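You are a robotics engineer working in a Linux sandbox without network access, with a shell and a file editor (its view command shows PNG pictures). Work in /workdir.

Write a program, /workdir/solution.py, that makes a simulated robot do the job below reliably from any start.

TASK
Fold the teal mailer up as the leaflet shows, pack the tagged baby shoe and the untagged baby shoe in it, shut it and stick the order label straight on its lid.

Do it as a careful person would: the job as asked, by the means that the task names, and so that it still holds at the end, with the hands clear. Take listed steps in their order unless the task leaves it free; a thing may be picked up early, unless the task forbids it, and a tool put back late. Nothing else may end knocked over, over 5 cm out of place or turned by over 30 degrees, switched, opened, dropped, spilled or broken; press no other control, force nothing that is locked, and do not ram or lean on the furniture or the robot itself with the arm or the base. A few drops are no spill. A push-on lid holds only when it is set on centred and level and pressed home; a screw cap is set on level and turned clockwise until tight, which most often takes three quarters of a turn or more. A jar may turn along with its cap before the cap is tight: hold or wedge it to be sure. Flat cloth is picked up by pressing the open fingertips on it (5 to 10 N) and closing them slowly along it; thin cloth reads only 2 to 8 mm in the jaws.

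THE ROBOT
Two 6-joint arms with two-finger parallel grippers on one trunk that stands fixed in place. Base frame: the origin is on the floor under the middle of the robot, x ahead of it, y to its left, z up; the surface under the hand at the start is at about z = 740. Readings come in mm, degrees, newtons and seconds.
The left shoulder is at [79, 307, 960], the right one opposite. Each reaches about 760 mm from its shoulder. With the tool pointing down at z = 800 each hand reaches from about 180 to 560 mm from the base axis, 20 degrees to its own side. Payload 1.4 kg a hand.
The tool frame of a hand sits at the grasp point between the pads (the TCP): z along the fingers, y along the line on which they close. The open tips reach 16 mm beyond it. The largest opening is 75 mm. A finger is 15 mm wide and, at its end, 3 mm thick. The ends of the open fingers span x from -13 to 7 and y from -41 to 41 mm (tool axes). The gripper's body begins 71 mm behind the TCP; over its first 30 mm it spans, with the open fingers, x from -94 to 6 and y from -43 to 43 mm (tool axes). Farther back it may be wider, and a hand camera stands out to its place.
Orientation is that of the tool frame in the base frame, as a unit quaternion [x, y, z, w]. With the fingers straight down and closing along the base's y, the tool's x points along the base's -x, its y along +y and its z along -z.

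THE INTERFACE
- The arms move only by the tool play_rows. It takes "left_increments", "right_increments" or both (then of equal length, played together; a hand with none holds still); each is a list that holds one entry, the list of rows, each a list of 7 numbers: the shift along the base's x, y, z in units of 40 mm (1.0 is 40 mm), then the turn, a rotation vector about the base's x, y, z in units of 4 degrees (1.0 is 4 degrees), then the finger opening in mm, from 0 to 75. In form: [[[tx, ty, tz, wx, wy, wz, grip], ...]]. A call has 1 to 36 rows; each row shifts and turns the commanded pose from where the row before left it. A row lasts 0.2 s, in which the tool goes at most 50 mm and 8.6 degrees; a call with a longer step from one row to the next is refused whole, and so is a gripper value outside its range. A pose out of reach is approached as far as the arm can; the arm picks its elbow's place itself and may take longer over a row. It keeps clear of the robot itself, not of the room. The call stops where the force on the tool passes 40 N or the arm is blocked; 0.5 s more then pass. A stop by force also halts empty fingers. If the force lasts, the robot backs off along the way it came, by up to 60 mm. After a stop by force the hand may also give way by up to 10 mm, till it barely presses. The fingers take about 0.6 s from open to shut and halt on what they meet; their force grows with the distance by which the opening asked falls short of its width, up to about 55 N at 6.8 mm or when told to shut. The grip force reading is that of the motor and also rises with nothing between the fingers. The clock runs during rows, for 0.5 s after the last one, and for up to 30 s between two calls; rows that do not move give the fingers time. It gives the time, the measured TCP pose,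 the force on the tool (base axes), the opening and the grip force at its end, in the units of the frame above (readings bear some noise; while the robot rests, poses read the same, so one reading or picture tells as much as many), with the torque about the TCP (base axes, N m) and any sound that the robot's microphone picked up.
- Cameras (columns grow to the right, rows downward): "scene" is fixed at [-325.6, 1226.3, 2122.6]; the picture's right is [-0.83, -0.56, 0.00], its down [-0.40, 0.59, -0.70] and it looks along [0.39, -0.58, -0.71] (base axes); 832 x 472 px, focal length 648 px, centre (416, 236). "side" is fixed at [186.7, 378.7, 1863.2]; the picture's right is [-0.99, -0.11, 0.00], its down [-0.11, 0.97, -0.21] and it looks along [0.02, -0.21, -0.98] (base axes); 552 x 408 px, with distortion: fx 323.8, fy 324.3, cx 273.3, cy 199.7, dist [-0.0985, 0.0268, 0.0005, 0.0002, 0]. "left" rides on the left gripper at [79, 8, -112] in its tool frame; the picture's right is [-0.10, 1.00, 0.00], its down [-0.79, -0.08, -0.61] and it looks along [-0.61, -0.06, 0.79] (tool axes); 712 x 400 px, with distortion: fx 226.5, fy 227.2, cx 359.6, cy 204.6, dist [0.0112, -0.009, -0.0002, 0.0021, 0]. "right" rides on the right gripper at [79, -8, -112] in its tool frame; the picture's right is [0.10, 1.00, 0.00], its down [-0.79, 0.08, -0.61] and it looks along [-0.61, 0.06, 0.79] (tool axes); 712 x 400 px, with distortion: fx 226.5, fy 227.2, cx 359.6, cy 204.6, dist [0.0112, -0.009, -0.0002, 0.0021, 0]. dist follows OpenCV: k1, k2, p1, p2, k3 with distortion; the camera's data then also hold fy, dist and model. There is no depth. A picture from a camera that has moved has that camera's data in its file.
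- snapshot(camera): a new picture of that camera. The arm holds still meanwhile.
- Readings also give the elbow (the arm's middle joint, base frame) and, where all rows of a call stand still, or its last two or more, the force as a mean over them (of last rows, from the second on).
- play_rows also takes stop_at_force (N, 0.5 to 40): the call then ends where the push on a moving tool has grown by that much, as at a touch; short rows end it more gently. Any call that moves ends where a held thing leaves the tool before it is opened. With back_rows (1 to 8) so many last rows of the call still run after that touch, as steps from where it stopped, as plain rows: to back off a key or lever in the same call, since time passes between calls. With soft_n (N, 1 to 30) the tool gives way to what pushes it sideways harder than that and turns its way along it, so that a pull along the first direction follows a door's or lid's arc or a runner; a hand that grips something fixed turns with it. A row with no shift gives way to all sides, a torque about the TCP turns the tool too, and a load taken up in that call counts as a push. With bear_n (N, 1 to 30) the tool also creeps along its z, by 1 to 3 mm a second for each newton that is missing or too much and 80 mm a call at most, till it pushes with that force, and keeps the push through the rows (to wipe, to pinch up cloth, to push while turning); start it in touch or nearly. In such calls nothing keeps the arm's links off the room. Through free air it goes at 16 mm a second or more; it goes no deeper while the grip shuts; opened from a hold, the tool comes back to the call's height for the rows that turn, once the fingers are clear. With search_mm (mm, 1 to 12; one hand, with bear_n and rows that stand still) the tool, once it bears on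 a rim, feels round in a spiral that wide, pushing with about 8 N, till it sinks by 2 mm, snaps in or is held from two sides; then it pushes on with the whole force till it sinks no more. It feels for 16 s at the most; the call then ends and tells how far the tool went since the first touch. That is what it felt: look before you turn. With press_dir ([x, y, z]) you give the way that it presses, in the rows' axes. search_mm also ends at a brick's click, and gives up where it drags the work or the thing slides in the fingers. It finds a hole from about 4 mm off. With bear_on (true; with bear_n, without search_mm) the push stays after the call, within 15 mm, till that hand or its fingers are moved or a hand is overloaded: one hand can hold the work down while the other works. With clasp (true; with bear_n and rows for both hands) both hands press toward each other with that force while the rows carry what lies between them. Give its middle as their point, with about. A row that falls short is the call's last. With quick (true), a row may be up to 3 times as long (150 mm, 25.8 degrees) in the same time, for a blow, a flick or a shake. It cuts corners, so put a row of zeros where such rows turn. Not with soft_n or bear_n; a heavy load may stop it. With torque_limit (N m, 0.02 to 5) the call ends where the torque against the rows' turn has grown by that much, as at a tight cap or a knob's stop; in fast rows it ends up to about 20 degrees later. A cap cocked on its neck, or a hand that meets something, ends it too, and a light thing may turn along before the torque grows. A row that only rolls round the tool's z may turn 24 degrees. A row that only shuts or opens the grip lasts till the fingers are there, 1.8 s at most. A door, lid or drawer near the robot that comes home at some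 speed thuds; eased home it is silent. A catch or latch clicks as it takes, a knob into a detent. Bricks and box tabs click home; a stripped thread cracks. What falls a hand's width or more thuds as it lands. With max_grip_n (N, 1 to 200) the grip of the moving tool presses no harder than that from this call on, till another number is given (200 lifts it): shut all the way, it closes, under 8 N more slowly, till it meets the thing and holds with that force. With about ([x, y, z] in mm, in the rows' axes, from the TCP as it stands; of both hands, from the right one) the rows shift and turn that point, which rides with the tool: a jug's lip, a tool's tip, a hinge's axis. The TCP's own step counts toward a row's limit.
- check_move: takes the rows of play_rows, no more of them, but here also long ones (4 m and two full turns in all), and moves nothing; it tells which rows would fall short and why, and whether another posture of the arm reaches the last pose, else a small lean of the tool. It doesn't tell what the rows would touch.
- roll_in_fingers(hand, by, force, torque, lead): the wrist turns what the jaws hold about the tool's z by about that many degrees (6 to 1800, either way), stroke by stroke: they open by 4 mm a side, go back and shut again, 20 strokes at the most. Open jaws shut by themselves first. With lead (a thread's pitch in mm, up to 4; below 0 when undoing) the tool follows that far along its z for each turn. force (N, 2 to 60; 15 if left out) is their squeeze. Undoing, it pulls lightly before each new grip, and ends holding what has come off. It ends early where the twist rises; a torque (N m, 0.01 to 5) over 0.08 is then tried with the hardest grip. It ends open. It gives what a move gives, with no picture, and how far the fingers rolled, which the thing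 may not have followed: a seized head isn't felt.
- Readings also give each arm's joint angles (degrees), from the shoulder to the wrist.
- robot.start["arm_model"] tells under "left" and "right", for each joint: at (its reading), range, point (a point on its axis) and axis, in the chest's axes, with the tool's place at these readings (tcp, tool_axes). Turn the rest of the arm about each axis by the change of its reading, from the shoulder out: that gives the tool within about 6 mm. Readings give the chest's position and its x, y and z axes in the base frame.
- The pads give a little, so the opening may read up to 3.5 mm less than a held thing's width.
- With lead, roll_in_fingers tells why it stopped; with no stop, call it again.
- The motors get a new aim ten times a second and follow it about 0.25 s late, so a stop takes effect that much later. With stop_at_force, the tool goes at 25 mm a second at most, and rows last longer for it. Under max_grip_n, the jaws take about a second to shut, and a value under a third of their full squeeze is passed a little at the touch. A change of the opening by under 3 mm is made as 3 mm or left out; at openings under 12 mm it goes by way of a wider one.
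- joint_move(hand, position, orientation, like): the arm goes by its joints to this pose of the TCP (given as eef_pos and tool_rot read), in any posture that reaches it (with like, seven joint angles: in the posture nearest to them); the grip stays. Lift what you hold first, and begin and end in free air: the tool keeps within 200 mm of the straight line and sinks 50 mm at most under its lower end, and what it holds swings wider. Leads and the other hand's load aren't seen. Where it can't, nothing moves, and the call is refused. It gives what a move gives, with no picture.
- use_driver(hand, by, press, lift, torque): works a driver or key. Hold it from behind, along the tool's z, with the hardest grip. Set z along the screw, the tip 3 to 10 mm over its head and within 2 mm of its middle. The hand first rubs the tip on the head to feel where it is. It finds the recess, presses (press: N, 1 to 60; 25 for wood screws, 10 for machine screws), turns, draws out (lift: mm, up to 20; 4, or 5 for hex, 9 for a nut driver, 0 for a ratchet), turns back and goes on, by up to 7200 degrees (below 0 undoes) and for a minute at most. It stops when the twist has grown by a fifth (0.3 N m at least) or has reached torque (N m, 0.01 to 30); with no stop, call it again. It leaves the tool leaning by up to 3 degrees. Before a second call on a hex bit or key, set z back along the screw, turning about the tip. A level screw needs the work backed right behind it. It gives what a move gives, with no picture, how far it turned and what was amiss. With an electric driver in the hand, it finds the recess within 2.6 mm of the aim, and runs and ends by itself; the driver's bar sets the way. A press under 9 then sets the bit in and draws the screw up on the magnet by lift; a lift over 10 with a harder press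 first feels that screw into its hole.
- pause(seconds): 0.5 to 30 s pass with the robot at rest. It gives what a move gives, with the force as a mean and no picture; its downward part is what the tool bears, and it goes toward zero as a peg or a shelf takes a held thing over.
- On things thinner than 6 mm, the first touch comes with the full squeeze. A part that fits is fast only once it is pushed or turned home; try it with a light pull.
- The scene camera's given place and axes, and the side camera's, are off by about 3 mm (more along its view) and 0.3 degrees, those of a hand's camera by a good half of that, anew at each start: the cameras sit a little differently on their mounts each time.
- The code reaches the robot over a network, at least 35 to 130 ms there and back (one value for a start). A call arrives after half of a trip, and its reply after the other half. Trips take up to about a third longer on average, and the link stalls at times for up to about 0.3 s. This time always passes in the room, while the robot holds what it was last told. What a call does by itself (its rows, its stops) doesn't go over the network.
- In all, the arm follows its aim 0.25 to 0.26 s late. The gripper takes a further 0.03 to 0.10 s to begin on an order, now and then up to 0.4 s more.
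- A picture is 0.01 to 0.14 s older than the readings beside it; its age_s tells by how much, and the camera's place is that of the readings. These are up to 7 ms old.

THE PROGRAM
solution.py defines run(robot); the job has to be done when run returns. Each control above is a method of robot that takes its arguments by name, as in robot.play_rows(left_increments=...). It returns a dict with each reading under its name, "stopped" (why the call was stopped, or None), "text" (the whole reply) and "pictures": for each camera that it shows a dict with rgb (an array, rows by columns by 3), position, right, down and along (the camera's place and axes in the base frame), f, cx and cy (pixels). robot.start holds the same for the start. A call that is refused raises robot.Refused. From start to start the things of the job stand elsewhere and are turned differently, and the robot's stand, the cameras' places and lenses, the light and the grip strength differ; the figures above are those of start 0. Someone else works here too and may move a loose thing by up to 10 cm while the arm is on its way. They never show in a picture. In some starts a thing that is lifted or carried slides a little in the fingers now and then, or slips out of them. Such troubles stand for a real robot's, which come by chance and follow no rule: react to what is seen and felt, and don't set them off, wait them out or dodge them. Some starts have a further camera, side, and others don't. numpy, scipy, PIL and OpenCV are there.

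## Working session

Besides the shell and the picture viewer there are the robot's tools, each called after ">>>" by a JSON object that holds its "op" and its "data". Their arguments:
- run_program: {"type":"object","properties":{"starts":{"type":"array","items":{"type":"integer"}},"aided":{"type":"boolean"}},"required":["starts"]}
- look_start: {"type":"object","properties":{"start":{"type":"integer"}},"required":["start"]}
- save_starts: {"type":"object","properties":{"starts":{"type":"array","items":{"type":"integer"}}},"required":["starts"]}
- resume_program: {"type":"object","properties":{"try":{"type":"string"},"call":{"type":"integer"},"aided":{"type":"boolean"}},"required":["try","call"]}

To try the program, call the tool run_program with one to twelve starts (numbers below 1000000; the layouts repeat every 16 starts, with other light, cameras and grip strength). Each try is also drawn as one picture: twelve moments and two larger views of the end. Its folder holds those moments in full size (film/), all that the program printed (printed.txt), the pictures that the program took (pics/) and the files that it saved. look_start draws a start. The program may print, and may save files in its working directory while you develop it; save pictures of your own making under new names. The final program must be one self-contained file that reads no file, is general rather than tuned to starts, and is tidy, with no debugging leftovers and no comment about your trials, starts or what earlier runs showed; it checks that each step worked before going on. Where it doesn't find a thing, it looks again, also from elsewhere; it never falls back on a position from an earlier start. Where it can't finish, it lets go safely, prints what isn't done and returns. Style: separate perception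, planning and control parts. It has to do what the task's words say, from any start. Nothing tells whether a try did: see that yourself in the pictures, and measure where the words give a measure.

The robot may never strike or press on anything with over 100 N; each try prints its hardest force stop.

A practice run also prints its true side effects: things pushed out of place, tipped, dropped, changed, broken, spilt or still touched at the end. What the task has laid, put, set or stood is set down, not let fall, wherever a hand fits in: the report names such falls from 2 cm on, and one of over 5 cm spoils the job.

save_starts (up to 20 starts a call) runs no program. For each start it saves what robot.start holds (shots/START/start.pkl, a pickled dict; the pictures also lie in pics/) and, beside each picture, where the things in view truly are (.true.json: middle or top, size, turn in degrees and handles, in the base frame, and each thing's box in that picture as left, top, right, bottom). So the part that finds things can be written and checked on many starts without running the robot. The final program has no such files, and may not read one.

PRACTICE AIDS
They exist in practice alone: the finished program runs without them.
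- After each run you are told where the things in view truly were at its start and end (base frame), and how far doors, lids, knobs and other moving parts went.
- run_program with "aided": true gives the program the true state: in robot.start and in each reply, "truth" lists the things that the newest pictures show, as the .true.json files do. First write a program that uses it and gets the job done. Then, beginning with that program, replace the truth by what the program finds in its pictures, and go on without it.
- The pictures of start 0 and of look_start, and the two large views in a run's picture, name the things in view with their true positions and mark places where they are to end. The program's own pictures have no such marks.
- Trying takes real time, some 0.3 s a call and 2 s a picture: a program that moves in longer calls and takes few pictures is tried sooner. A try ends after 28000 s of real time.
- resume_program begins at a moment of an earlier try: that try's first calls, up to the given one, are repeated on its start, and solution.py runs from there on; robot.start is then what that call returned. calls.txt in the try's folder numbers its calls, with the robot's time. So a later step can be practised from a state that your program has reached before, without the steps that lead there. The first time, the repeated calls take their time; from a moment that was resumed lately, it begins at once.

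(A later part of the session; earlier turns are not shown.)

```bash
cd /workdir && sed -n 330,573p src/d_recipes.py
```

```text
    FINGER = (0, -39, 16)

    def __init__(self, hand):
        self.hand, self.helper = hand, OTHER[hand]

    def pinch(self, height=28.0, opening=0.0, force=0.0, wall=90.0):
        target = (45, -WALL_Y - 32 * cosd(wall), height)
        return Bench(self.hand).way(attitude(30, 0, 90), TIP, target, opening, -force * Z)

    def on_ear(self, lean, push=(0, 0, 0), inward=0.0, ahead=-2.0):
        up, along = ear_axes(1, lean, 82)
        target = (EAR_X - inward, WALL_Y, CARD / 2) + 55.2 * up + 23 * along
        return Bench(self.helper).way(attitude(18, ahead, 90), self.FINGER, target, 75, push)

    def drawing(self, lean):
        return [self.on_ear(lean).lifted(3), self.on_ear(lean, -Z), self.on_ear(lean - 1, (-0.4, -0.5, -2.5), 1),
                self.on_ear(lean - 5, (-1, -1, -3.5), 4), self.on_ear(12, (-1, -0.8, -4), 4)]

    def bearing(self, tool):
        """The rest of the way, with a sideways push that corrects the finger's drift so far."""
        aside = -1 + np.clip(0.2 * (83.5 - Bench(self.helper).locate(tool, self.FINGER)[0]), -1.5, 1.5)
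        last = self.on_ear(-1, (aside, 0, -9), 4, 0)
        return [self.on_ear(6, (aside, -0.6, -4), 4), self.on_ear(0, (aside, -0.3, -5), 4, 0),
                Way(last.tool, 75, last.push)]

    def ways(self):
        return by(self.hand, [self.pinch()]) + by(self.helper, [self.on_ear(30), self.on_ear(0)])


class InnerWall:
    """One finger pushes the side upright, both roll the inner wall down, clamp it and push its tabs home."""

    Y_AT = -20.0

    def __init__(self, hand, first):
        self.name, self.hand, self.bench = f"{hand} inner", hand, Bench(hand)
        self.uprights = Uprights(hand) if first else None
        self.holder = None if first else Press(Bench(OTHER[hand]), attitude(20, 12), (26, -25), 14)
        self.result = {f"{hand} outer": 90, f"{hand} top": 88, f"{hand} inner": 92, "front": 90, "back": 91,
                       f"{hand} front ear": 90, f"{hand} back ear": 90}
        self.sprung = {f"{hand} outer": 54, f"{hand} top": 42, f"{hand} inner": 48}
        self.hover = self.inner_finger((195, -75, 130), 28, 0)

    def inner_finger(self, target, lean, opening, push=(0, 0, 0)):
        return self.bench.way(attitude(lean), (0, opening / 2 + 3, 16), target, opening, push)

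    def outer_finger(self, height, lean, opening, down=0.0, inward=1.0):
        return self.bench.way(attitude(lean, np.interp(lean, (0, 20), (12, 0))), (0, -max(opening, 6) / 2, 16),
                              (86.8, self.Y_AT, height), opening, (-inward, 0, -down))

    def behind(self, outer, rolled, lean, opening=0.0, force=0.0, off=0.0):
        """One finger on the back of the inner wall, or so far off it."""
        slope = outer + 2 * rolled
        return self.inner_finger(on_inner_wall(outer, rolled, 39, self.Y_AT) + off * ray(slope - 90),
                                 max(lean, 95 - slope), opening, force * ray(slope + 90))

    def reaching(self, outer, rolled):
        near = self.behind(outer, rolled, 38, off=22)
        return [Way(near.tool @ shift(z=-45), 0), near]

    def raising(self, outer, rolled):
        stages = ((33, 12, 38, 5, 0), (45, 17, 44, 20, 0.3), (58, 19, 50, 38, 0.5), (70, 20, 55, 48, 0.7),
                  (80, 21, 55, 48, 1), (90, 21, 55, 48, 1.2))
        return [self.behind(outer, rolled, 38)] + [self.behind(stage[0], max(rolled, stage[1]), *stage[2:])
                                                   for stage in stages if stage[0] > min(outer, 75)]

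    def rolling(self):
        return [self.outer_finger(*stage) for stage in ((50, 38, 48, 1, 1.2), (49, 18, 44, 2, 1.2),
                                                        (42, 4, 39, 2.5, 1.2), (28, 0, 31, 2.5, 1.2), (15, 0, 22, 2))]

    def clamp(self, down=0.0):
        return self.outer_finger(14, 0, 0, down)

    def astride(self, height, opening):
        return self.bench.way(attitude(0, 12), TIP, (EAR_X, self.Y_AT - max(0, height - 13) / 12, height), opening)

    def ways(self):
        ways = by(self.hand, self.reaching(54, 0) + self.raising(54, 0)[::2] + self.rolling()[::2])
        return ways + (self.uprights or self.holder).ways()


EARS = [Ear(hand, wall) for hand in ("right", "left") for wall in ("front", "back")]
OUTER_WALLS = [OuterWall("right"), OuterWall("left")]
INNER_WALLS = [InnerWall("right", first=True), InnerWall("left", first=False)]

BOX_HEIGHT = 61.0
LABEL_PLACE = shift(*LABEL_ON_LID, BOX_HEIGHT)


class Lid:
    """One hand's closed fingers raise the lid while the other holds the box.

    That one then bears on the tuck flap, which bends it in and keeps the light box from being pushed away."""

    RESULT = {"lid": 90, "tuck": 90, "left wing": 90, "right wing": 90}
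    UPRIGHT = 100.0
    # How far the lid is ajar, the tuck flap's fold and the force on it, the slant and share of the push on the lid.
    STAGES = ((95, 100, 1.0, 90, 0.1), (88, 108, 1.4, 80, 0.4), (78, 111, 1.6, 68, 0.6), (66, 112, 1.7, 55, 0.7),
              (54, 112, 1.7, 45, 0.8), (42, 112, 1.7, 35, 0.9), (34, 112, 1.7, 30, 1.0), (26, 112, 1.7, 26, 1.0))

    def __init__(self, hand):
        self.hand, self.helper = hand, OTHER[hand]

    @staticmethod
    def on_lid(ajar, along, above, x):
        return (x, WALL_Y, 59) + along * ray(ajar, -Y) + above * ray(ajar + 90, -Y)

    @staticmethod
    def ajar(mailer):
        return 180 - mailer.folds["back"] - mailer.folds["lid"]

    def pinch(self, height=47.0, opening=0.0, force=0.0, x=40.0, y=-WALL_Y):
        return Bench(self.helper).way(attitude(60, 0, 90), TIP, (x, y, height), opening, (0, force / 4, -force))

    def unpinching(self):
        return [self.pinch(), *[self.pinch(opening=14)] * 2, self.pinch(75, 14, x=55), self.pinch(100, 0, x=65, y=-85)]

    def push(self, ajar, slant=None, share=1.0, off=0.0, aside=0.0):
        """The fingers on the lid when it is so far ajar; they push at a slant from straight down."""
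        slant = ajar if slant is None else slant
        along, x = np.interp(ajar, (60, 100), (68, 76)), np.interp(ajar, (100, 150), (15, 35))
        force = share * 3 * (8 + 0.45 * max(0, 147 - ajar)) / along / cosd(ajar - slant)
        above = 1.5 + off + max(0, -cosd(ajar)) * (0.6 * (WING_X - x) + 3)
        rotation = attitude(np.interp(ajar, (50, 88), (45, 68)), np.interp(ajar, (110, 150), (0, 12)))
        return Bench(self.hand).way(rotation, (5, 0, 16), self.on_lid(ajar, along, above, x + aside), 0,
                                    -force * ray(slant + 90, -Y))

    def raising(self, start):
        """Up and over, and back to where the lid stands almost by itself."""
        stages = ((140,), (125,), (110,), (92, 80), (82, 65), (72, 52), (72, 52), (86, 80, 0.6))
        return ([self.push(start)] + [self.push(*stage) for stage in stages if stage[0] < start]
                + [self.push(self.UPRIGHT, share=0.25)])

    def guide(self, ajar, fold, force=0.0, radius=36.0, off=0.0):
        """The helper's fingers on the outside of the tuck flap, which they also draw along."""
        along, outward = ray(ajar - fold, -Y), ray(ajar - fold + 90, -Y)
        target = self.on_lid(ajar, TUCK_Y - LID_Y, 0, 5) + radius * along + (4 + off) * outward
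        return Bench(self.helper).way(attitude(45, 10, 90), TIP, target, 0, force * (0.3 * along - outward))

    def tucking(self, start):
        """The ways of both hands."""
        stages = [stage for stage in self.STAGES if stage[0] < start - 3]
        return {self.helper: [self.guide(start, 88)] + [self.guide(*stage[:3]) for stage in stages]
                + [self.guide(18, 108, 1.6, 27), self.guide(18, 100, 0, 22, 30)],
                self.hand: [self.push(start, share=0.2)] + [self.push(stage[0], *stage[3:]) for stage in stages]
                + [self.push(15, 18, 1.4), self.push(12, 0, 1.4)]}

    def closing(self):
        return [self.push(6, 0, 1.5), self.push(0, 0, 1.5), self.push(0, 0, 3)]

    def ways(self):
        return (by(self.hand, [self.push(154, share=0, off=14, aside=100), *self.raising(154)[::2], self.push(0)])
                + by(self.helper, [self.pinch(), self.unpinching()[-1], *self.tucking(100)[self.helper][::3]]))


class LabelGrip:
    """A pinch on the label's free end; its ways lie in the label's frame.

    Where there is no room for a flat hand, a steep one scoops the end up on its lower finger first."""

    PITCH, HANG, HELD = 35.0, 41.0, 8.5
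    DEPTH, FREE = LABEL_LENGTH / 2 - HELD, LABEL_LENGTH - HELD

    def __init__(self, hand, skew, camera_side, steepness=PITCH):
        self.hand, self.helper, self.skew, self.camera_side = hand, OTHER[hand], skew, camera_side
        self.steepness = steepness
        self.opening = max(24.0, (self.HELD * sind(steepness) + 7) / cosd(steepness))

    def way(self, y, z, opening, pitch=PITCH, by_lower_finger=False):
        rotation = spin(ray(90 - pitch, Y) * self.skew) @ facing(ray(-pitch, Y), X * self.camera_side)
        lower = -np.sign(rotation[:, 1] @ (Y + Z)) * opening / 2 * by_lower_finger
        return Way(place(rotation, TIP + lower * Y, (0, y, z)), opening)

    def under_edge(self, y, z, opening):
        """The lower finger's spot for the label's edge is so far from where that edge lies."""
        tip = (0, y - LABEL_LENGTH / 2, z) + self.HELD * ray(-self.steepness, Y)
        return self.way(*tip[1:], opening, self.steepness, True)

    def hover(self):
        return self.under_edge(-40 * cosd(self.steepness), 40 * sind(self.steepness) ** 3, self.opening)

    def reaching(self):
        return self.under_edge(-7, -2, self.opening)

    def scooping(self):
        """The edge is led along the curve that it takes as the label bends up."""
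        bends = self.steepness / 70 * np.array([0, 1 / 3, 2 / 3, 1, 1])
        return [self.under_edge(0.5 + 13 * bend**2.3, 22 * bend, opening)
                for bend, opening in zip(bends, (*np.linspace(self.opening, 12, 4), 0))]

    def peeling(self):
        return [self.way(y, z, 0, self.steepness)
                for y, z in ((-22, 28), (-8, 55), (-8, 35 + self.FREE * sind(self.steepness)))]

    def label_in_tool(self):
        """Frame of the label as it hangs from the fingers."""
        return invert(self.way(0, 0, 0).tool) @ turn(X, -self.HANG) @ shift(y=self.DEPTH)

    def load(self):
        """Spheres that cover the label, in the tool's frame."""
        return np.c_[apply(self.label_in_tool(), raised(rectangle(-22, 22, 0, 35))), np.full(4, 8.0)]

    def laying(self):
        """The label's far end meets the lid first and stays put while the rest is let down."""
        return [self.way(LABEL_LENGTH / 2 - self.FREE * cosd(angle), self.FREE * sind(angle), 0)
                for angle in (self.HANG, 33, 25, 16, 9)]

    def unsticking(self):
        """The jaws open and tip up, which peels the glue off the lower finger."""
        y = 2 - self.DEPTH
        return ([self.way(y, 10, 0)] + [self.way(y, 8, 16, by_lower_finger=True)] * 2
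                + [self.way(y + 2, 4, 16, 55, True), self.way(y + 2, 4, 10, 70, True)])

    def withdrawing(self):
        y = 2 - self.DEPTH
        return [self.way(y - 30, 4, 10, 70, True), self.way(y - 30, 50, 10, 60)]

    def press(self, x, y, force):
        """The helper bears on a spot of the label's place on the lid; its way lies in the mailer's frame."""
        spot = (-SIDE[self.helper] * (LABEL_ON_LID[0] + x), LABEL_ON_LID[1] + y)
        return Press(Bench(self.helper), attitude(55, -20, 60), spot, force, BOX_HEIGHT)

    def viewpoints(self):
        """Where the helper's camera faces the label that hangs over the box."""
        return [Bench(self.helper).way(attitude(*angles), TIP, (0, y, 190), 75)
                for angles, y in (((45, 8, 120), 70), ((30, 15, 90), 90))]

    def steadying(self):
        return self.press(SIDE[self.hand] * (LABEL_WIDTH / 2 + 22), -6, 6)

    def pinning(self):
        return self.press(0, 15, 12)

    def meetings(self):
        """Ways, in the mailer's frame, at which both hands are at the same time."""
        pairs = ((self.laying()[0], self.steadying()), (self.unsticking()[-1], self.pinning()),
                 (self.withdrawing()[-1], self.pinning()))
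        return [{self.hand: way.on(LABEL_PLACE), self.helper: press.landing[0]} for way, press in pairs]

    def ways(self):
        return (by(self.hand, [way.on(LABEL_PLACE) for way in self.laying()[::4] + self.withdrawing()])
                + by(self.helper, [self.press(20, 35, 0).hover, self.press(20, -35, 0).hover, self.steadying().hover,
                                   self.viewpoints()[0]]))
```

```bash
cd /workdir && sed -n 1,300p src/f_job.py
```

```text
# =============================================================================
# The job
# =============================================================================

class Job(Worker):
    """The steps. Each starts from what it sees and raises Failed unless it sees or feels that it worked."""

    TRIES = 5

    def __init__(self, robot):
        super().__init__(robot)
        self.sessions = []
        self.stances, self.locked = {}, set()
        self.stance = self.lid_side = self.lid = self.label_grip = self.carried = None

    # ----- Getting to know the room and the arms -----

    def picture_from(self, hand, way):
        """A picture from a waypoint, or from as near to it as the hand gets."""
        with contextlib.suppress(Failed):
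            self.travel(hand, way)
            self.rig.grip(hand, way.opening, rows=1)
        return self.rig.snapshot(hand)

    def look_round(self, what, find, pictures=None):
        """Looks from more and more places until the thing is found."""
        pictures = pictures or [self.rig.snapshot(camera) for camera in ("scene", *HANDS)]
        found = find(pictures)
        for hand, way in viewpoints():
            if found is None:
                pictures.append(self.picture_from(hand, way))
                found = find(pictures)
        check(found is not None, f"{what} is not in sight")
        return found

    def find_mailer(self):
        pictures = [self.rig.develop(camera, self.rig.robot.start) for camera in ("scene", *HANDS)]
        for picture in pictures[1:]:
            calibrate_fingers(self.rig.models[picture.camera], [picture])
        self.mailer = Mailer(self.look_round("the mailer", find_blank, pictures))

    def calibrate(self, heights, count):
        """Learns the arms' errors from views of the blank; a first and a last view show whether it lay still."""
        first, second = HANDS
        self.rest(second)
        pictures = [self.rig.snapshot(second)]
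        for hand in HANDS:
            self.rest(OTHER[hand])
            for way in calibration_ways(self.rig.models[hand], self.rig.develop(hand, self.rig.robot.start),
                                        self.mailer.frame, self.obstacles(), heights, count, self.rig[hand].aim):
                pictures.append(self.picture_from(hand, way))
        pictures.append(self.rig.snapshot(first))
        views = [(picture, *view) for picture in pictures if (view := view_of_blank(picture, self.mailer.frame))]
        check(views, "the blank's outline is not to be seen")
        seen = views[-1][0].pose @ invert(views[-1][1])
        self.mailer = Mailer(planar(*seen[:2, 3], heading(seen)))
        check(all(sum(view[0].camera == hand for view in views) >= 3 for hand in HANDS), "too few views of the blank")
        models = copy.deepcopy(self.rig.models)
        frame, misfit = calibrate_arms(models, self.sessions + [(self.mailer.frame, views)])
        check(misfit < 4.0, "the views of the blank do not agree")
        self.sessions.append((frame, views))
        self.mailer = Mailer(frame)
        for hand, model in self.rig.models.items():
            own = [view[0] for view in views if view[0].camera == hand]
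            model.adopt(models[hand].params)
            calibrate_fingers(model, own)
            self.rig.gains[hand] = np.median([picture.gain for picture in own], axis=0)

    def survey_room(self):
        pictures = [self.picture_from(hand, way) for hand in HANDS[::-1] for way in (outward_way(hand), rest_way(hand))]
        pictures.append(self.rig.snapshot("scene"))
        earlier = [view[0] for view in self.sessions[-1][1]]
        for picture in earlier:
            picture.register(self.rig.models)
        outline, leaflet_foot = find_table(pictures + earlier)
        label = self.look_round("the label", lambda seen: find_feeder(seen, outline), pictures)
        self.room = Room(outline, leaflet_foot, label)
        self.find_loose_shoes(2, pictures)

    def find_loose_shoes(self, count, pictures=None):
        def find(seen):
            shoes = [shoe for shoe in find_shoes(seen, self.room.outline, 2) if not self.is_packed(shoe)]
            return shoes[:count] if len(shoes) >= count else None

        self.room.shoes = self.look_round("a shoe", find, pictures)

    def is_packed(self, shoe):
        inside = (np.abs(apply(invert(self.mailer.frame), shoe[:3, 3])[:2]) < (SIDE_X, WALL_Y)).all()
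        return inside and self.mailer.folds["left inner"] > 60

    # ----- Bringing the mailer where the hands can work on it -----

    def choose_flat_stance(self):
        def effort(side):
            distance, angle = gap(self.mailer.frame, stances[side].frame)
            return stances[side].least + distance / 40 + angle / 8

        stances = {side: Stance(first_folds(side) + [BackWall(side)], self.mailer, FACING_AWAY + 90 * SIDE[side],
                                self.room, self.rig.models) for side in HANDS}
        self.lid_side = min(HANDS, key=effort)
        self.stances["blank"] = stances[self.lid_side]

    def choose_box_stances(self):
        self.stances |= plan_stances(EARS + OUTER_WALLS + INNER_WALLS + [Packing(self.room.shoes)], self.mailer,
                                     FACING_AWAY, self.room, self.rig.models)

    def choose_closing_stance(self):
        options = []
        for cost, grip in plan_label_grips(self.room.label, self.room, self.rig.models):
            for lid in Lid(grip.helper), Lid(grip.hand):
                if not options or cost < min(option[0] for option in options) - 10:
                    stance = Stance([lid, grip], self.mailer, FACING_AWAY, self.room, self.rig.models)
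                    options.append((cost + stance.least, grip, lid, stance))
        _, self.label_grip, self.lid, self.stances["lid"] = min(options, key=lambda option: option[0])

    def take_stance(self, name):
        """Moves the mailer, and any shoe in its way, until it lies about as well as planned for a move."""
        stance = self.stances[name]
        tolerance = 40.0 if stance is self.stance else 10.0
        for moves in range(8):
            if stance.cost(self.mailer.frame) < stance.least + (6 + 5 * moves if moves else tolerance):
                self.stance = stance
                return self.clear_shoes(stance.room_needed())
            route = plan_route(self.mailer, stance.frame, self.room)
            self.clear_shoes(np.vstack([stance.room_needed(), room_on_route(self.mailer, route)]))
            (self.carry if self.mailer.folds["front"] > 55 else self.slide)(route)
        raise Failed("the mailer will not go where the hands can work on it")

    def clear_shoes(self, needed):
        for index, shoe in enumerate(self.room.shoes):
            if Blocks([shoe_box(shoe)]).clearance(needed) < 12:
                spots = plan_parking(shoe, self.room.shoe_boxes(without=shoe), needed, self.room, self.rig.models)
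                grip = self.pick_shoe(index, spots)
                self.put_shoe(grip, spots[grip.hand])
                self.room.shoes.insert(index, spots[grip.hand])

    def slide(self, route):
        stroke = plan_stroke(route, self.room, self.rig.models)
        for hand in HANDS:
            self.travel(hand, stroke.way(hand, 0).lifted(70))
        if self.look(*HANDS) > 25:
            return
        self.rig.move([(100, {hand: [stroke.way(hand, 0).lifted(20)] for hand in HANDS}),
                       (50, {hand: stroke.landing(hand) for hand in HANDS}),
                       (90, {hand: stroke.sliding(hand) for hand in HANDS})])
        self.mailer = self.mailer.moved_to(stroke.goal)
        self.look(*HANDS)

    def carry(self, route):
        """Draws the mailer along by its front wall."""
        hand, astride, frames = plan_carry(self.mailer, route, self.room, self.rig.models)
        self.rest(OTHER[hand])
        self.approach(hand, astride.lifted(60), doubtful={"front": (50, 92)})
        self.work(hand, (80, astride))
        self.pinch(hand, "the front wall")
        self.go(hand, (100, *[astride.opened(0).on(frame) for frame in frames]))
        self.mailer = self.mailer.moved_to(frames[-1])
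        self.rig.settle(hand, within=3, tries=1)
        self.rig.grip(hand, astride.opening)
        self.work(hand, (120, astride.lifted(70)))
        self.look(hand)

    def pinch(self, hand, what):
        check(0.6 < self.rig.grip(hand, 0, max_grip_n=200) < 5, f"{what} is not between the fingers")

    # ----- Folding -----

    def raise_edge(self, flap):
        """Prises a flap up until its edge stays clear of the table; gives the flap's slope."""
        hand, holder = flap.hand, flap.holder
        self.approach(hand, flap.hover, holder, flap.doubtful)
        for attempt in range(4):
            if flap.slope(self.mailer) < flap.ENOUGH:
                overhangs = self.room.support(apply(self.mailer.frame, flap.edge)) < 3
                self.work(holder.hand, (60, holder.braced(3 * flap.inward)))
                landing = flap.landing(overhangs, attempt)
                self.work(hand, (120, landing[0].lifted(20)), (60, landing[0].lifted(4)), (30, *landing),
                          (20, *flap.catching(overhangs, attempt)))
                radius = np.clip(flap.radius(self.in_mailer(hand)), flap.length - 6, flap.length + 6)
                self.work(hand, (40, *flap.lifting(radius)), (100, *flap.leaving(radius)))
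                self.work(holder.hand, (60, holder.braced(0 * Z)))
                self.expect(flap.prised)
                self.look(hand, doubtful=flap.doubtful)
        check(flap.slope(self.mailer) >= flap.ENOUGH, "the edge slips off the finger")
        return flap.slope(self.mailer)

    def fold_flap(self, number):
        flap = first_folds(self.lid_side)[number]
        self.take_stance("blank")
        start = min(self.raise_edge(flap), 80)
        behind = flap.behind(start)[0]
        self.work(flap.hand, (120, behind.lifted(40)), (70, behind), (45, *flap.sweeping(start)),
                  (100, *flap.returning()))
        self.expect({flap.name: flap.rest})
        self.look(flap.hand, doubtful={flap.name: (-3, 105)})
        check(self.mailer.folds[flap.name] > flap.rest - 14, "it has sprung back")

    def fold_back_wall(self):
        move = BackWall(self.lid_side)
        self.take_stance("blank")

        def astride():
            return move.way(self.mailer.folds["back"], self.mailer.folds["lid"], 0, 32)

        self.approach(move.hand, astride().lifted(70), move.holder, {"back": (0, 80), "lid": (-80, 0)})
        self.rig.settle(move.hand)
        self.work(move.hand, (80, astride()))
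        self.pinch(move.hand, "the wing")
        self.work(move.hand, (60, *move.folding(self.mailer.folds["back"])), (80, *move.returning()))
        self.rig.grip(move.hand, 40)
        self.work(move.hand, (100, move.returning()[-1].opened(40).lifted(70)))
        self.expect(move.RESULT)
        self.look(move.hand, doubtful={"back": (0, 90), "lid": (-90, 0)})
        check(self.mailer.folds["back"] > 46, "it has sprung back")

    def fold_ear(self, ear):
        hand = ear.hand
        self.take_stance(ear.name)

        def astride():
            return ear.astride(self.mailer.folds[ear.wall], self.mailer.folds[ear.name])

        self.approach(hand, astride()[0].lifted(60), ear.holder)
        opened, shut = astride()
        self.work(hand, (80, opened), (40, shut))
        self.pinch(hand, "the ear")
        self.work(hand, (100, *ear.twisting(self.mailer.folds[ear.name]), *ear.returning()))
        self.rig.grip(hand, 36, rows=2)
        self.work(hand, (120, ear.returning()[-1].opened(36).lifted(60)))
        self.expect({ear.name: 81})
        self.look(hand, doubtful={ear.name: (-15, 95)})
        check(self.mailer.folds[ear.name] > 62, "it has sprung back")

    def raise_outer_wall(self, wall):
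        hand = wall.hand
        self.take_stance(wall.name)
        self.raise_edge(wall)
        shape = side_shape(self.mailer, hand)
        self.work(hand, (100, *wall.reaching(*shape)), (50, *wall.gathering(*shape)))
        self.pinch(hand, "the inner wall")
        raising = wall.raising(shape[0])
        self.work(hand, (65, *raising))
        self.rig.grip(hand, 30, rows=2)
        self.work(hand, (120, raising[-1].opened(30).lifted(35), wall.viewpoint))
        self.expect(wall.result)
        self.look(hand, doubtful={wall.name: (0, 80)})
        check(self.mailer.folds[wall.name] > 38, "it has sprung back")

    def hold_walls_upright(self, move):
        hand = move.hand
        self.approach(hand, move.pinch(90, 54, wall=72), doubtful={"front": (55, 92)})
        self.work(hand, (100, move.pinch(opening=54, wall=self.mailer.folds["front"])), (40, move.pinch(opening=8)))
        self.pinch(hand, "the front wall")
        self.work(hand, (40, move.pinch(), move.pinch(force=7)))
        self.expect({"front": 90} | {f"{side} front ear": 87 for side in HANDS})
        self.approach(move.helper, move.on_ear(30).lifted(70), doubtful={"back": (44, 90)})
        lean = 93 - self.mailer.folds["back"]
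        self.work(move.helper, (120, move.on_ear(lean).lifted(15)))
        self.rig.settle(move.helper)
        self.work(move.helper, (30, *move.drawing(max(lean, 18))))
        self.work(move.helper, (40, *move.bearing(self.in_mailer(move.helper))))
        self.expect({"back": 91} | {f"{side} back ear": 87 for side in HANDS})
        self.work(hand, (120, move.pinch(), *[move.pinch(opening=20)] * 2, move.pinch(110, 20)))

    def lock_side(self, wall):
        hand, clicks = wall.hand, self.rig.clicks
        if hand in self.locked:
            return
        self.take_stance(wall.name)
        if wall.uprights:
            self.hold_walls_upright(wall.uprights)
        self.approach(hand, wall.hover, wall.holder, {f"{hand} outer": (15, 75)})
        shape = side_shape(self.mailer, hand)
        self.work(hand, (120, *wall.reaching(*shape)), (50, *wall.raising(*shape)), (40, *wall.rolling()))
        try:
            for squeeze, force in ((7, 18), (4, 26), (25, 26)):
                if self.rig.clicks < clicks + 2:
                    self.work(hand, (30, *[wall.clamp()] * 4), max_grip_n=200)
                    self.rig.grip(hand, 0, rows=2, max_grip_n=squeeze)
                    self.work(hand, (30, wall.clamp(6), wall.clamp(force)))
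            self.work(hand, (100, wall.astride(13, 6), *[wall.astride(13, 18)] * 2, wall.astride(85, 18)), max_grip_n=200)
        finally:
            if self.rig.clicks >= clicks + 2:
                self.locked.add(hand)
            self.expect(wall.result if hand in self.locked else wall.sprung)
        if hand not in self.locked:
            self.approach(hand, wall.hover, doubtful={f"{hand} outer": (12, 90), f"{hand} inner": (0, 100)})
            raise Failed("the tabs did not click into their slots")

    # ----- Packing -----

    def pick_shoe(self, index, spots):
        """Takes a shoe up; gives the grip."""
        for _ in range(4):
            shoe = self.room.shoes[index]
            obstacles = Blocks(STAND + self.room.fixtures() + self.room.shoe_boxes(without=shoe) + self.mailer.boxes())
            grip = plan_shoe_grip(shoe, spots, obstacles, self.rig.models)
            self.rest(OTHER[grip.hand])
```

```bash
cd /workdir && sed -n 300,529p src/f_job.py
```

```text
            self.rest(OTHER[grip.hand])
            self.travel(grip.hand, grip.take(shoe).lifted(80))
            others = [other for other in self.room.shoes if other is not shoe]
            seen = find_shoe_near(self.rig.snapshot(grip.hand), shoe, others)
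            if seen is None or self.is_packed(seen):
                self.find_loose_shoes(len(self.room.shoes))
                continue
            self.room.shoes[index] = seen
            if np.dot(gap(seen, shoe), (1, 1)) > 25:
                continue
            self.go(grip.hand, (100, grip.take(seen).lifted(45)), (70, grip.take(seen)))
            self.rig.grip(grip.hand, 0, rows=6, max_grip_n=18)
            self.go(grip.hand, (80, grip.take(seen).opened(0).lifted(35)))
            if self.holds_shoe(grip.hand):
                self.carried = (grip, self.room.shoes.pop(index))
                self.loads[grip.hand] = grip.load()
                return grip
            self.rig.grip(grip.hand, grip.OPENING, max_grip_n=200)
        raise Failed("the shoe will not be picked up")

    def holds_shoe(self, hand):
        return 15 < self.rig[hand].width < 60

    def put_shoe(self, grip, spot, height=35.0):
        hand, put = grip.hand, grip.put(spot)
        self.travel(hand, put.lifted(height))
        self.rig.settle(hand)
        if self.holds_shoe(hand):
            self.go(hand, (70, put.lifted(10)), (40, put))
        self.carried = None
        del self.loads[hand]
        if not self.holds_shoe(hand):
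            self.rig.grip(hand, grip.OPENING, max_grip_n=200)
            self.find_loose_shoes(len(self.room.shoes) + 1)
            raise Failed("the shoe has slipped out")
        opening = self.rig[hand].width + 8
        self.rig.grip(hand, opening, max_grip_n=200)
        self.go(hand, (90, put.opened(opening).lifted(height + 25)))

    def let_go(self):
        """A shoe that is still in a hand is put back first."""
        if self.carried:
            grip, origin = self.carried
            with contextlib.suppress(Failed):
                self.put_shoe(grip, origin)
                self.room.shoes.append(origin)
        super().let_go()

    def pack_shoe(self, y):
        self.take_stance("shoes")
        index = int(np.argmin([gap(shoe, self.mailer.frame)[0] for shoe in self.room.shoes]))
        grip = self.pick_shoe(index, box_spots(self.mailer.frame, y))
        self.travel(grip.hand, grip.put(box_spots(self.mailer.frame, y)[grip.hand]).lifted(80))
        self.look(grip.hand)
        self.put_shoe(grip, box_spots(self.mailer.frame, y)[grip.hand], 80)
        if not shoe_lies_at(self.rig.snapshot(grip.hand), self.mailer.frame @ shift(y=y)):
            self.find_loose_shoes(len(self.room.shoes) + 1)
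            raise Failed("the shoe is not in the box")

    # ----- Shutting and labelling -----

    def raise_lid(self):
        lid = self.lid
        hand, helper = lid.hand, lid.helper
        self.approach(helper, lid.pinch(85, 30), doubtful={"lid": (-80, 60)})
        self.rig.settle(helper, within=2)
        self.work(helper, (60, lid.pinch(opening=30)))
        self.pinch(helper, "the front wall")
        self.work(helper, (40, lid.pinch(force=4)))
        ajar = max(lid.UPRIGHT, lid.ajar(self.mailer))
        self.travel(hand, lid.push(ajar, share=0, off=14, aside=100).on(self.mailer.frame))
        self.work(hand, (100, lid.push(ajar, share=0, off=14)), (70, *lid.raising(ajar)))
        self.work(helper, (100, *lid.unpinching()))
        self.expect({"lid": 90 - lid.UPRIGHT})
        check(self.look(helper, doubtful={"lid": (-40, 30)}) < 25, "the mailer has slid away")

    def shut_lid(self):
        lid = self.lid
        hand, helper = lid.hand, lid.helper
        self.take_stance("lid")
        self.raise_lid()
        ajar = min(lid.UPRIGHT + 5, lid.ajar(self.mailer))
        self.work(helper, (120, lid.guide(ajar, 88, off=25)))
        self.rig.move([(40, {who: [way.on(self.mailer.frame) for way in ways] for who, ways in lid.tucking(ajar).items()})])
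        self.work(hand, (30, *lid.closing()))
        self.expect(lid.RESULT)
        height = apply(self.in_mailer(hand), TIP)[2]
        self.work(hand, (30, lid.push(0, share=0), lid.push(0, share=0, off=15)), (100, lid.push(0, share=0, off=60)))
        self.look(*HANDS, doubtful={"lid": (-20, 93)})
        check(height < BOX_HEIGHT + 7 and self.mailer.folds["lid"] > 74, "the lid does not go down")

    def hover_at_label(self):
        grip = self.label_grip
        for _ in range(3):
            expected = self.room.label
            self.travel(grip.hand, grip.hover().on(expected))
            self.rig.settle(grip.hand, within=1)
            seen = find_label(self.rig.snapshot(grip.hand), expected)
            if seen is None:
                self.rest(grip.hand)
                near = expected[:2, 3] + rectangle(-150, 150, -150, 150)
                self.room.label = self.look_round("the label", lambda pictures: find_feeder(pictures, near))
            else:
                self.room.label = seen
                if np.dot(gap(seen, expected), (1, 1)) < 14:
                    return
        raise Failed("the label is not where it seemed to be")

    def pick_label(self):
        grip, hand = self.label_grip, self.label_grip.hand
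        if hand in self.loads:
            self.travel(hand, grip.peeling()[-1].on(self.room.label))
        else:
            self.rest(grip.helper)
            self.hover_at_label()
            self.go(hand, (50, grip.reaching()), frame=self.room.label)
            self.rig.settle(hand, within=1)
            self.go(hand, (20, *grip.scooping()), frame=self.room.label, max_grip_n=200)
            self.rig.grip(hand, 0)
            self.loads[hand] = grip.load()
            self.go(hand, (50, *grip.peeling()), frame=self.room.label)
        if find_label(self.rig.snapshot(hand), self.room.label) is not None:
            del self.loads[hand]
            raise Failed("the label has stayed on the feeder")

    def label_slip(self):
        """How the label lies in the fingers, against how it should; the helper's camera looks at it."""
        grip = self.label_grip
        for viewpoint in grip.viewpoints():
            self.approach(grip.helper, viewpoint)
            expected = self.rig[grip.hand].tool @ grip.label_in_tool()
            seen = find_label(self.rig.snapshot(grip.helper), expected)
            if seen is not None:
                slip = invert(expected) @ seen
                return shift(*slip[:2, 3]) @ turn(Z, heading(slip))
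        check(self.rig[grip.hand].width > 0, "the label is not between the fingers")
        return np.eye(4)

    def stick_label(self):
        grip = self.label_grip
        hand, steady, press = grip.hand, grip.steadying(), grip.pinning()
        if hand not in self.loads:
            return
        hover = grip.laying()[0].lifted(30)
        self.travel(hand, hover.on(self.mailer.frame @ LABEL_PLACE))
        self.rig.settle(hand, within=1)
        spot = LABEL_PLACE @ invert(self.label_slip())
        self.work(grip.helper, (100, steady.hover))
        self.bear_down(steady)
        self.look(*HANDS)
        frame = self.mailer.frame @ spot
        self.go(hand, (40, hover.lifted(-20)), frame=frame)
        self.rig.settle(hand, within=1)
        del self.loads[hand]
        self.go(hand, (30, *grip.laying()), frame=frame)
        self.work(grip.helper, (50, steady.landing[0], steady.landing[0].lifted(8), press.landing[0].lifted(8),
                                *press.landing))
        self.go(hand, (40, *grip.unsticking()), (20, grip.withdrawing()[0]), (50, grip.withdrawing()[1]), frame=frame)

    def smooth_label(self):
        """Dabs the label down all over, which also presses the lid home, and looks at both."""
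        grip, hand = self.label_grip, self.label_grip.helper
        self.rest(grip.hand)
        self.approach(hand, grip.press(0, 0, 0).hover, doubtful={"lid": (60, 93)})
        for spot in ((0, 33), (-18, 5), (18, 5), (0, -10), (-17, -32), (17, -32)):
            dab = grip.press(*spot, 8)
            self.work(hand, (80, dab.landing[0].lifted(10 + 120 * cosd(min(90, self.mailer.folds["lid"])))),
                      (40, *dab.landing, dab.landing[0].lifted(10)))
        self.work(hand, (100, dab.hover.lifted(30)))
        self.expect(Lid.RESULT)
        self.look(hand, doubtful={"lid": (60, 93)})
        check(self.mailer.folds["lid"] > 85, "the lid has come up again")
        check(find_label(self.rig.snapshot(hand), self.mailer.frame @ LABEL_PLACE) is not None,
              "the label is not on the lid")

    def withdraw(self):
        for hand in HANDS:
            self.rest(hand)

    STEPS = (
        ("find the mailer", find_mailer),
        ("calibrate the arms", calibrate, (150, 205), 5),
        ("survey the table", survey_room),
        ("choose a place for the blank", choose_flat_stance),
        ("lay the blank ready", take_stance, "blank"),
        ("calibrate the arms again", calibrate, (70, 130), 6),
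        ("fold the front wall", fold_flap, 0),
        ("fold the first lid wing", fold_flap, 1),
        ("fold the second lid wing", fold_flap, 2),
        ("fold the tuck flap", fold_flap, 3),
        ("fold the back wall", fold_back_wall),
        ("choose places for the box", choose_box_stances),
        ("turn the mailer", take_stance, EARS[0].name),
        ("fold the right front ear", fold_ear, EARS[0]),
        ("fold the right back ear", fold_ear, EARS[1]),
        ("fold the left front ear", fold_ear, EARS[2]),
        ("fold the left back ear", fold_ear, EARS[3]),
        ("raise the right outer wall", raise_outer_wall, OUTER_WALLS[0]),
        ("raise the left outer wall", raise_outer_wall, OUTER_WALLS[1]),
        ("lock the right side", lock_side, INNER_WALLS[0]),
        ("lock the left side", lock_side, INNER_WALLS[1]),
        ("pack the first shoe", pack_shoe, Packing.ROWS[0]),
        ("pack the second shoe", pack_shoe, Packing.ROWS[1]),
        ("choose a place for shutting", choose_closing_stance),
        ("set the box ready", take_stance, "lid"),
        ("shut the lid", shut_lid),
        ("take the label", pick_label),
        ("stick the label on", stick_label),
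        ("press the label and the lid down", smooth_label),
        ("withdraw the hands", withdraw))

    def persist(self, name, step, *arguments):
        """Tries a step several times, letting go in between; tells whether it was done."""
        for _ in range(self.TRIES):
            try:
                step(self, *arguments)
                return True
            except (Failed, self.rig.robot.Refused, ValueError, cv2.error) as trouble:
                print(f"Trouble trying to {name}: {trouble}.")
                self.let_go()
        return False


def run(robot):
    job = Job(robot)
    for number, step in enumerate(Job.STEPS):
        if not job.persist(*step):
            print("Not done:", "; ".join(name for name, *_ in Job.STEPS[number:]) + ".")
            return
    print("The mailer is folded, packed, shut and labelled.")
```

```bash
cd /workdir && sed -n 520,616p src/c_perception.py; cat ed.py; cat harness.py; cat tmp/cb.py | head -60
```

```text
    def edge_support(self, frames):
        _, _, pixels, across, scale = self.rims(frames)
        direction = np.round(np.arctan2(across[:, 1], across[:, 0]) / np.pi * self.DIRECTIONS).astype(int)
        u, v = pixels.round().astype(int).T
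        return self.EDGE_WORTH * 6.0 * np.minimum(scale, 2.5) @ (self.edges[direction % self.DIRECTIONS, v, u] - 0.35)

    def match_edges(self, mailer, span):
        """Rim points that have an edge near them: panel, place on it, the edge's pixel and its normal."""
        shown, local, pixels, across, _ = self.rims(mailer.frames())
        inner = sample(self.picture.silhouette(mailer.polygons()), (pixels + 3.5 * across)[None])[0] > 0
        edges, found = find_edges(self.tealness, pixels, across, span)
        steps, stepped = find_steps(self.shade, pixels, across, span)
        edges = np.where(inner[:, None], steps, edges)
        found = np.where(inner, stepped, found) & self.picture.shows(edges)
        return RIM_PANEL[shown[found]], local[found], edges[found], across[found]


class MailerTracker:
    """Fits the mailer's model to pictures: first by search, then by least squares on its edges."""

    def __init__(self, pictures):
        self.views = [MailerView(picture) for picture in pictures]
        self.teal = sum(view.teal for view in self.views) + 1.0

    def overlap(self, mailer):
        polygons = mailer.polygons()
        return sum(view.covered(polygons) for view in self.views) / self.teal

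    def score(self, mailer):
        frames = mailer.frames()
        return self.overlap(mailer) + sum(view.edge_support(frames) for view in self.views) / self.teal

    def search_place(self, mailer, step, score):
        best = score(mailer)
        while step >= 2:
            moves = [m for s in (step, -step) for m in (shift(x=s), shift(y=s), turn(Z, s / 2.5))]
            trials = [mailer.moved_to(mailer.frame @ move) for move in moves]
            scores = [score(trial) for trial in trials]
            if max(scores) > best:
                best, mailer = max(scores), trials[int(np.argmax(scores))]
            else:
                step /= 2
        return mailer

    def search_fold(self, mailer, name, low, high, expected):
        angles = np.r_[np.arange(low, high + 0.1, 3.0), expected]
        scores = [self.score(mailer.with_folds({name: angle})) - 4e-3 * min(1.0, abs(angle - expected) / 30)
                  for angle in angles]
        return mailer.with_folds({name: angles[np.argmax(scores)]})

    def refine(self, mailer, spreads):
        """Also gives how many rim points agree with the fit."""
        damping = 3.0 / np.array([4.0, 4.0, 2.0, *spreads.values()]) ** 2

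        def model(x):
            folds = {name: mailer.folds[name] + change for name, change in zip(spreads, x[3:])}
            return Mailer(mailer.frame @ shift(*x[:2]) @ turn(Z, x[2]), mailer.folds | folds)

        def residuals(x):
            frames = model(x).frames()
            return np.concatenate([
                ((view.picture.project(np.einsum("nij,nj->ni", frames[panel, :3, :3], local) + frames[panel, :3, 3])
                  - edges) * across).sum(1) for view, (panel, local, edges, across) in zip(self.views, seen)])

        x = np.zeros(len(damping))
        for span in (8, 5, 4):
            seen = [view.match_edges(model(x), span) for view in self.views]
            x, errors = robust_steps(residuals, x, span / 4, damping, rounds=2)
        return model(x), int((np.abs(errors) < 1.5).sum())

    def search(self, mailer, doubtful, expected):
        for _ in range(2):
            for name, (low, high) in doubtful.items():
                mailer = self.search_fold(mailer, name, low, high, expected[name])
            mailer = self.search_place(mailer, 4.0, self.score)
        return mailer

    def fit(self, mailer, doubtful):
        """The mailer as the pictures show it; doubtful gives the range of each fold that may be far off."""
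        starts = [mailer, self.search_place(mailer, 8.0, self.overlap)]
        distance, angle = gap(starts[0].frame, starts[1].frame)
        found = [self.search(start, doubtful, mailer.folds) for start in starts[:1 + (distance + 2 * angle > 5)]]
        best = max(found, key=lambda trial: self.score(trial) - 3e-4 * gap(trial.frame, mailer.frame)[0])
        spreads = {name: 4.0 if name in doubtful else 1.5 for name, angle in best.folds.items()
                   if name in doubtful or abs(angle) > 3}
        return self.refine(best, spreads)

    def explains(self, mailer, agreeing):
        return agreeing >= 25 and self.overlap(mailer) > 0.7

    def find_again(self, mailer):
        """Looks for a mailer that has been moved."""
        trials = [mailer.moved_to(shift(x, y) @ mailer.frame @ turn(Z, yaw))
                  for x, y, yaw in itertools.product(range(-120, 121, 40), range(-120, 121, 40), (-20, 0, 20))]
        trials.sort(key=self.overlap, reverse=True)
        return max((self.search_place(trial, 16.0, self.overlap) for trial in trials[:3]), key=self.score)
def sub(f,a,b):
    import glob
    p=glob.glob('/workdir/src/'+f+'*')[0];s=open(p).read();assert s.count(a)==1,(f,s.count(a),a);open(p,'w').write(s.replace(a,b))
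def suball(f,a,b):
    import glob
    p=glob.glob('/workdir/src/'+f+'*')[0];s=open(p).read();assert s.count(a)>=1,(f,a);open(p,'w').write(s.replace(a,b))
def between(f,a,b,new):
    """replace from the start of a up to (not including) b"""
    import glob
    p=glob.glob('/workdir/src/'+f+'*')[0];s=open(p).read();assert s.count(a)==1,(f,s.count(a),a);i=s.index(a);j=s.index(b,i+1) if b else len(s);open(p,'w').write(s[:i]+new+s[j:])
"""Dev harness around lib2: logging of truth against estimates, checkpoints, picture metadata."""
import sys,pickle,time,glob,traceback,copy
sys.path.insert(0,'/workdir')
import lib2
from lib2 import *
np.set_printoptions(suppress=True,precision=1,linewidth=200)
TRUE={'front wall':'front','back wall':'back','lid':'lid','tuck flap':'tuck'}
SH={'front':'F','back':'B','lid':'lid','tuck':'T'}
for s_ in HANDS:
    for k,l,v in (('front ear','front ear','fe'),('back ear','back ear','be'),('outer wall','outer','o'),('wall top','top','t'),('inner wall','inner','i'),('lid wing','wing','w')):
        TRUE[f'{s_} {k}']=f'{s_} {l}';SH[f'{s_} {l}']=s_[0].upper()+v
class State:
    lines=[];pics=[];T={};fresh={};clock=0;job=None;t0=time.process_time();cpu={}
S=State
def say(*a):
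    S.lines.append(' '.join(str(x) for x in a));open('log.txt','w').write('\n'.join(S.lines)+'\n')
lib2.print=lambda *a:(say('>>',*a),print(*a))
class Counted:
    def __init__(s,robot,n=0):
        s._r=robot;s.n=n;s.note(robot.start)
    def note(s,reply):
        S.clock=reply.get('clock',S.clock);S.reply=reply
        if reply.get('pictures'):
            for t in reply.get('truth',[]): S.T[t['name']]=t;S.fresh[t['name']]=s.n
        extra=[f'{k}: {v}' for k,v in reply.items() if not k.startswith(('left_','right_','chest','text','clock','truth','pictures','stopped','arm_model','taken')) and 'joints allow' not in k and 'stops so far' not in k]
        if reply.get('stopped') or extra: say('  !',s.n,reply.get('stopped'),extra,reply.get('left_force'),reply.get('right_force'),where())
    def __getattr__(s,k):
        v=getattr(s._r,k)
        if k in('start','Refused'): return v
        def f(**kw):
            s.n+=1
            r=v(**kw);s.note(r);return r
        return f
def where():
    return '/'.join(f'{f.name}:{f.lineno}' for f in traceback.extract_stack() if f.filename.endswith('lib2.py') and f.name not in('persist','play','move','go','work'))
def true_folds(since):
    return {TRUE[n[12:]]:t['now'] for n,t in S.T.items() if 'now' in t and S.fresh[n]>since}
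def true_frame():
    m=S.T.get('teal mailer')
    return None if m is None else planar(*m['centre'][:2],m['yaw'])
def fmt(F): return f'({F[0,3]:.0f},{F[1,3]:.0f},{heading(F):.0f})'
_develop=Rig.develop
def develop(s,camera,reply):
    p=_develop(s,camera,reply);n=getattr(s.robot,'n',0)
    if reply is not s.robot.start:
        m=S.job.mailer if S.job else None
        S.pics.append(dict(n=n,camera=camera,arms=p.arms,pose=p.pose,gain=p.gain,truth=reply.get('truth'),where=where(),step=S.step,
            data={k:v for k,v in reply['pictures'][camera].items() if k!='rgb'},mailer=m and (m.frame,dict(m.folds)),models=copy.deepcopy(s.models),hidden=None))
    return p
Rig.develop=develop
_look=Worker.look
def look(s,*hands,doubtful=None):
    n=s.rig.robot.n;before=s.mailer;t=time.process_time();err=None
    try: return _look(s,*hands,doubtful=doubtful)
    except Failed as e: err=e;raise
    finally:
        for p in S.pics[-len(hands):]: p['doubtful']=doubtful;p['group']=n
        tf=true_folds(n);m=s.mailer;T=true_frame();txt=''
        if T is not None:
            off=getattr(s,'offset',np.eye(4));T=off@T;d=invert(T)@m.frame
            txt=f'err({d[0,3]:.0f},{d[1,3]:.0f},{heading(d):.0f}) tilt {S.T["teal mailer"].get("tilt")}'
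        fs=' '.join(f'{SH[k]}={m.folds[k]:.0f}/{tf[k]:.0f}' if k in tf else f'{SH[k]}={m.folds[k]:.0f}' for k in SH if k in (doubtful or {}) or (k in tf and abs(tf[k]-m.folds[k])>5) or (T is None and abs(m.folds[k]-before.folds[k])>4))
        mv=gap(before.frame,m.frame)
        say(f'  look {n+1}',''.join(h[0] for h in hands),fmt(m.frame),f'mv {mv[0]:.0f}/{mv[1]:.0f}',txt,fs,f'[{S.fit}]',f'FAILED {err}' if err else '',f'{time.process_time()-t:.1f}s')
Worker.look=look
_explains=MailerTracker.explains
def explains(s,mailer,agreeing):
    S.fit=f'n{agreeing} ov{s.overlap(mailer):.2f}';return _explains(s,mailer,agreeing)
MailerTracker.explains=explains
_cal=lib2.calibrate_arms
def cal(models,sessions):
    f,mis=_cal(models,sessions);say('  calib views',len(sessions[-1][1]),f'misfit {mis:.2f}',fmt(f),'true',fmt(true_frame()) if S.T else '',[models[h].params[3:6] for h in HANDS])
    if S.T: S.job.offset=f@invert(true_frame())
    return f,mis
lib2.calibrate_arms=cal
_pinch=Job.pinch
def pinch(s,hand,what):
    try: _pinch(s,hand,what)
    finally: say('  pinch',what,s.rig[hand].width)
Job.pinch=pinch
_play=Rig.play
def play(s,tracks,**o):
    try: return _play(s,tracks,**o)
    finally:
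        m=S.job.mailer if S.job else None;I=invert(m.frame) if m else np.eye(4);out=[]
        for h in HANDS:
            a=s[h]
            if h in tracks or a.torque.any():
                tip,goal=apply(I@a.tool,TIP),apply(I@a.goal,TIP)
                out.append(f'{h[0].upper()}{"" if h in tracks else "(idle)"} goal{goal.round(0)} d{(tip-goal).round(1)} f{(I[:3,:3]@a.force).round(0)} w{a.width:.1f}')
        with open('trace.txt','a') as f: f.write(f'{getattr(s.robot,"n",0)} t{S.clock:.0f} {where()} '+' | '.join(out)+'\n')
Rig.play=play
_match=Chart.match
def match(s,*a):
    r=_match(s,*a);S.score=r[1];return r
Chart.match=match
_fl=lib2.find_label
def fl(p,g,*a):
    r=_fl(p,g,*a)
    t=S.T.get('order label');off=getattr(S.job,'offset',np.eye(4))
    say('  find_label guess',fmt(g),'->',None if r is None else (fmt(r),(invert(g)@r)[:3,3],round(heading(invert(g)@r),1)),f'score {S.score:.2f}','true',t and fmt(off@planar(*t['centre'][:2],t['yaw'])));return r
lib2.find_label=fl
def final_truth():
    T=true_frame()
    if T is None: return
    I=invert(T)
    say('TRUE',*[f"{n[:8]}{fmt(I@planar(*t['centre'][:2],t['yaw']))}z{t['centre'][2]-740:.0f}" for n,t in S.T.items() if 'shoe' in n or n=='order label'],' '.join(f'{SH[k]}={v:.0f}' for k,v in true_folds(-1).items()))
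def probe(job,tag,*cams):
    n=job.rig.robot.n
    for c in cams or('scene',): job.rig.snapshot(c)
    T=true_frame();off=getattr(job,'offset',np.eye(4));d=invert(job.mailer.frame)@off@T;tf=true_folds(n);l=S.T.get('order label')
    lab='' if not l or S.fresh['order label']<=n else f"label{fmt(invert(T)@planar(*l['centre'][:2],l['yaw']))} z{np.array(l['foot_top_z'])-740} tilt{l['tilt']}"
    say('   probe',tag,n+1,f'box moved({d[0,3]:.0f},{d[1,3]:.0f},{heading(d):.0f}) tilt',S.T['teal mailer']['tilt'],' '.join(f'{SH[k]}={tf[k]:.0f}' for k in('lid','tuck','back','front','left wing','right wing') if k in tf),lab,
        *[f'{h[0]}:d{(apply(job.in_mailer(h),TIP)-apply(invert(job.mailer.frame)@job.rig[h].goal,TIP)).round(0)}' for h in HANDS])
def checkpoint(job,number):
    d=dict(job.__dict__);rig=copy.copy(job.rig);rig.robot=None;d['rig']=rig
    for a in rig.arms.values(): a.reading={k:v for k,v in a.reading.items() if k!='pictures'}
    if number>6: d['sessions']=[]
    pickle.dump((d,job.rig.robot.n),open(f'ck_{number}.pkl','wb'))
def number_of(name): return name if isinstance(name,int) else next(i for i,s in enumerate(Job.STEPS) if name in s[0])
def restore(robot,run,step):
    d,n=pickle.load(open(glob.glob(f'/workdir/runs/{run}*')[0]+f'/ck_{number_of(step)}.pkl','rb'))
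    job=Job.__new__(Job);job.loads={};job.locked=set();job.carried=None;job.__dict__.update(d);job.rig.robot=Counted(robot,n);return job
def pick_resume(robot,options):
    """options: {run: step}; picks the run whose checkpoint matches robot.start"""
    import cv2
    st=robot.start
    for run,step in options.items():
        folder=glob.glob(f'/workdir/runs/{run}*')[0];d,n=pickle.load(open(folder+f'/ck_{number_of(step)}.pkl','rb'))
        if 'clock' in st and 'left_eef_pos' in st:
            r=d['rig'].arms['left'].reading
            if np.allclose(st['left_eef_pos'],r['left_eef_pos'],atol=2) and np.allclose(st['right_eef_pos'],r['right_eef_pos'],atol=2): return run,step
        for cam,p in st.get('pictures',{}).items():
            if cam in HANDS and np.linalg.norm(np.array(p['position'])-d['rig'].arms[cam].read_pose()[:3,3]-d['rig'].arms[cam].read_pose()[:3,:3]@d['rig'].arms[cam].model.mount[:3,3])<1.0: return run,step
    raise RuntimeError('no checkpoint matches')
def drive(robot,resume=None,until=None,tries=None,after=None):
    S.step='start';first=0
    if isinstance(resume,dict):
        import os,re
        say('cwd',os.getcwd());resume=pick_resume(robot,resume)
    if resume: job=restore(robot,*resume);first=number_of(resume[1])
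    else: job=Job(Counted(robot))
    S.job=job
    if tries: Job.TRIES=tries
    try:
        for number,step in enumerate(Job.STEPS):
            if number<first: continue
            checkpoint(job,number)
            if until is not None and number>=number_of(until): break
            S.step=step[0];say(f'STEP {number} call {job.rig.robot.n} t={S.clock:.0f} cpu={time.process_time()-S.t0:.0f}',step[0])
            ok=job.persist(*step)
            if 'survey' in step[0] and ok:
                off=getattr(job,'offset',np.eye(4))
                say('  room: front',job.room.outline[:,0].min(),'leaflet',job.room.leaflet_foot,'label',fmt(job.room.label),'shoes',*map(fmt,job.room.shoes),'| true',*[fmt(off@planar(*t['centre'][:2],t['yaw'])) for n,t in S.T.items() if 'shoe' in n or 'label' in n])
            if 'choose' in step[0] and ok: say('  stances',*{f'{fmt(v.frame)}={v.least:.0f}':0 for v in job.stances.values()},job.lid_side,job.label_grip and (job.lid.hand,job.label_grip.skew,job.label_grip.camera_side))
            if not ok: say('GAVE UP');break
        if after: after(job)
        job.rig.robot.snapshot(camera='scene');final_truth()
    except BaseException:
        say(traceback.format_exc())
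    finally:
        say(f'END call {job.rig.robot.n} t={S.clock:.0f} cpu={time.process_time()-S.t0:.0f}')
        pickle.dump(S.pics,open('pics.pkl','wb'))
import sys,pickle;sys.path.insert(0,'/workdir')
from lib2 import *
np.set_printoptions(suppress=True,precision=0,linewidth=200)
NAMES=['f1','f2','palm','motor','stalk','wrist','lower','upper'];PARTS=[*FINGERS,PALM,MOTOR,STALK,WRIST_JOINTS,LOWER_LINK,UPPER_LINK]
def parts(hand,q,w=0):
    s=arm_spheres(hand,q,w);return ' '.join(f'{n}={Blocks(STAND).clearance(s[p]):.0f}' for n,p in zip(NAMES,PARTS))
if __name__=='__main__':
    d,n=pickle.load(open('/workdir/runs/087_start42/ck_19.pkl','rb'));m=d['rig'].models['right']
    F=planar(338,189,-90)
    for f in (0,6,12,18,26):
        w=INNER_WALLS[0].clamp(f).on(F);q=m.joints(w.tool);qc=q+pushing_torque('right',w)/Arm.STIFFNESS
        print(f,q,qc,forward('right',qc)[:3,3]-forward('right',q)[:3,3],parts('right',qc))
```

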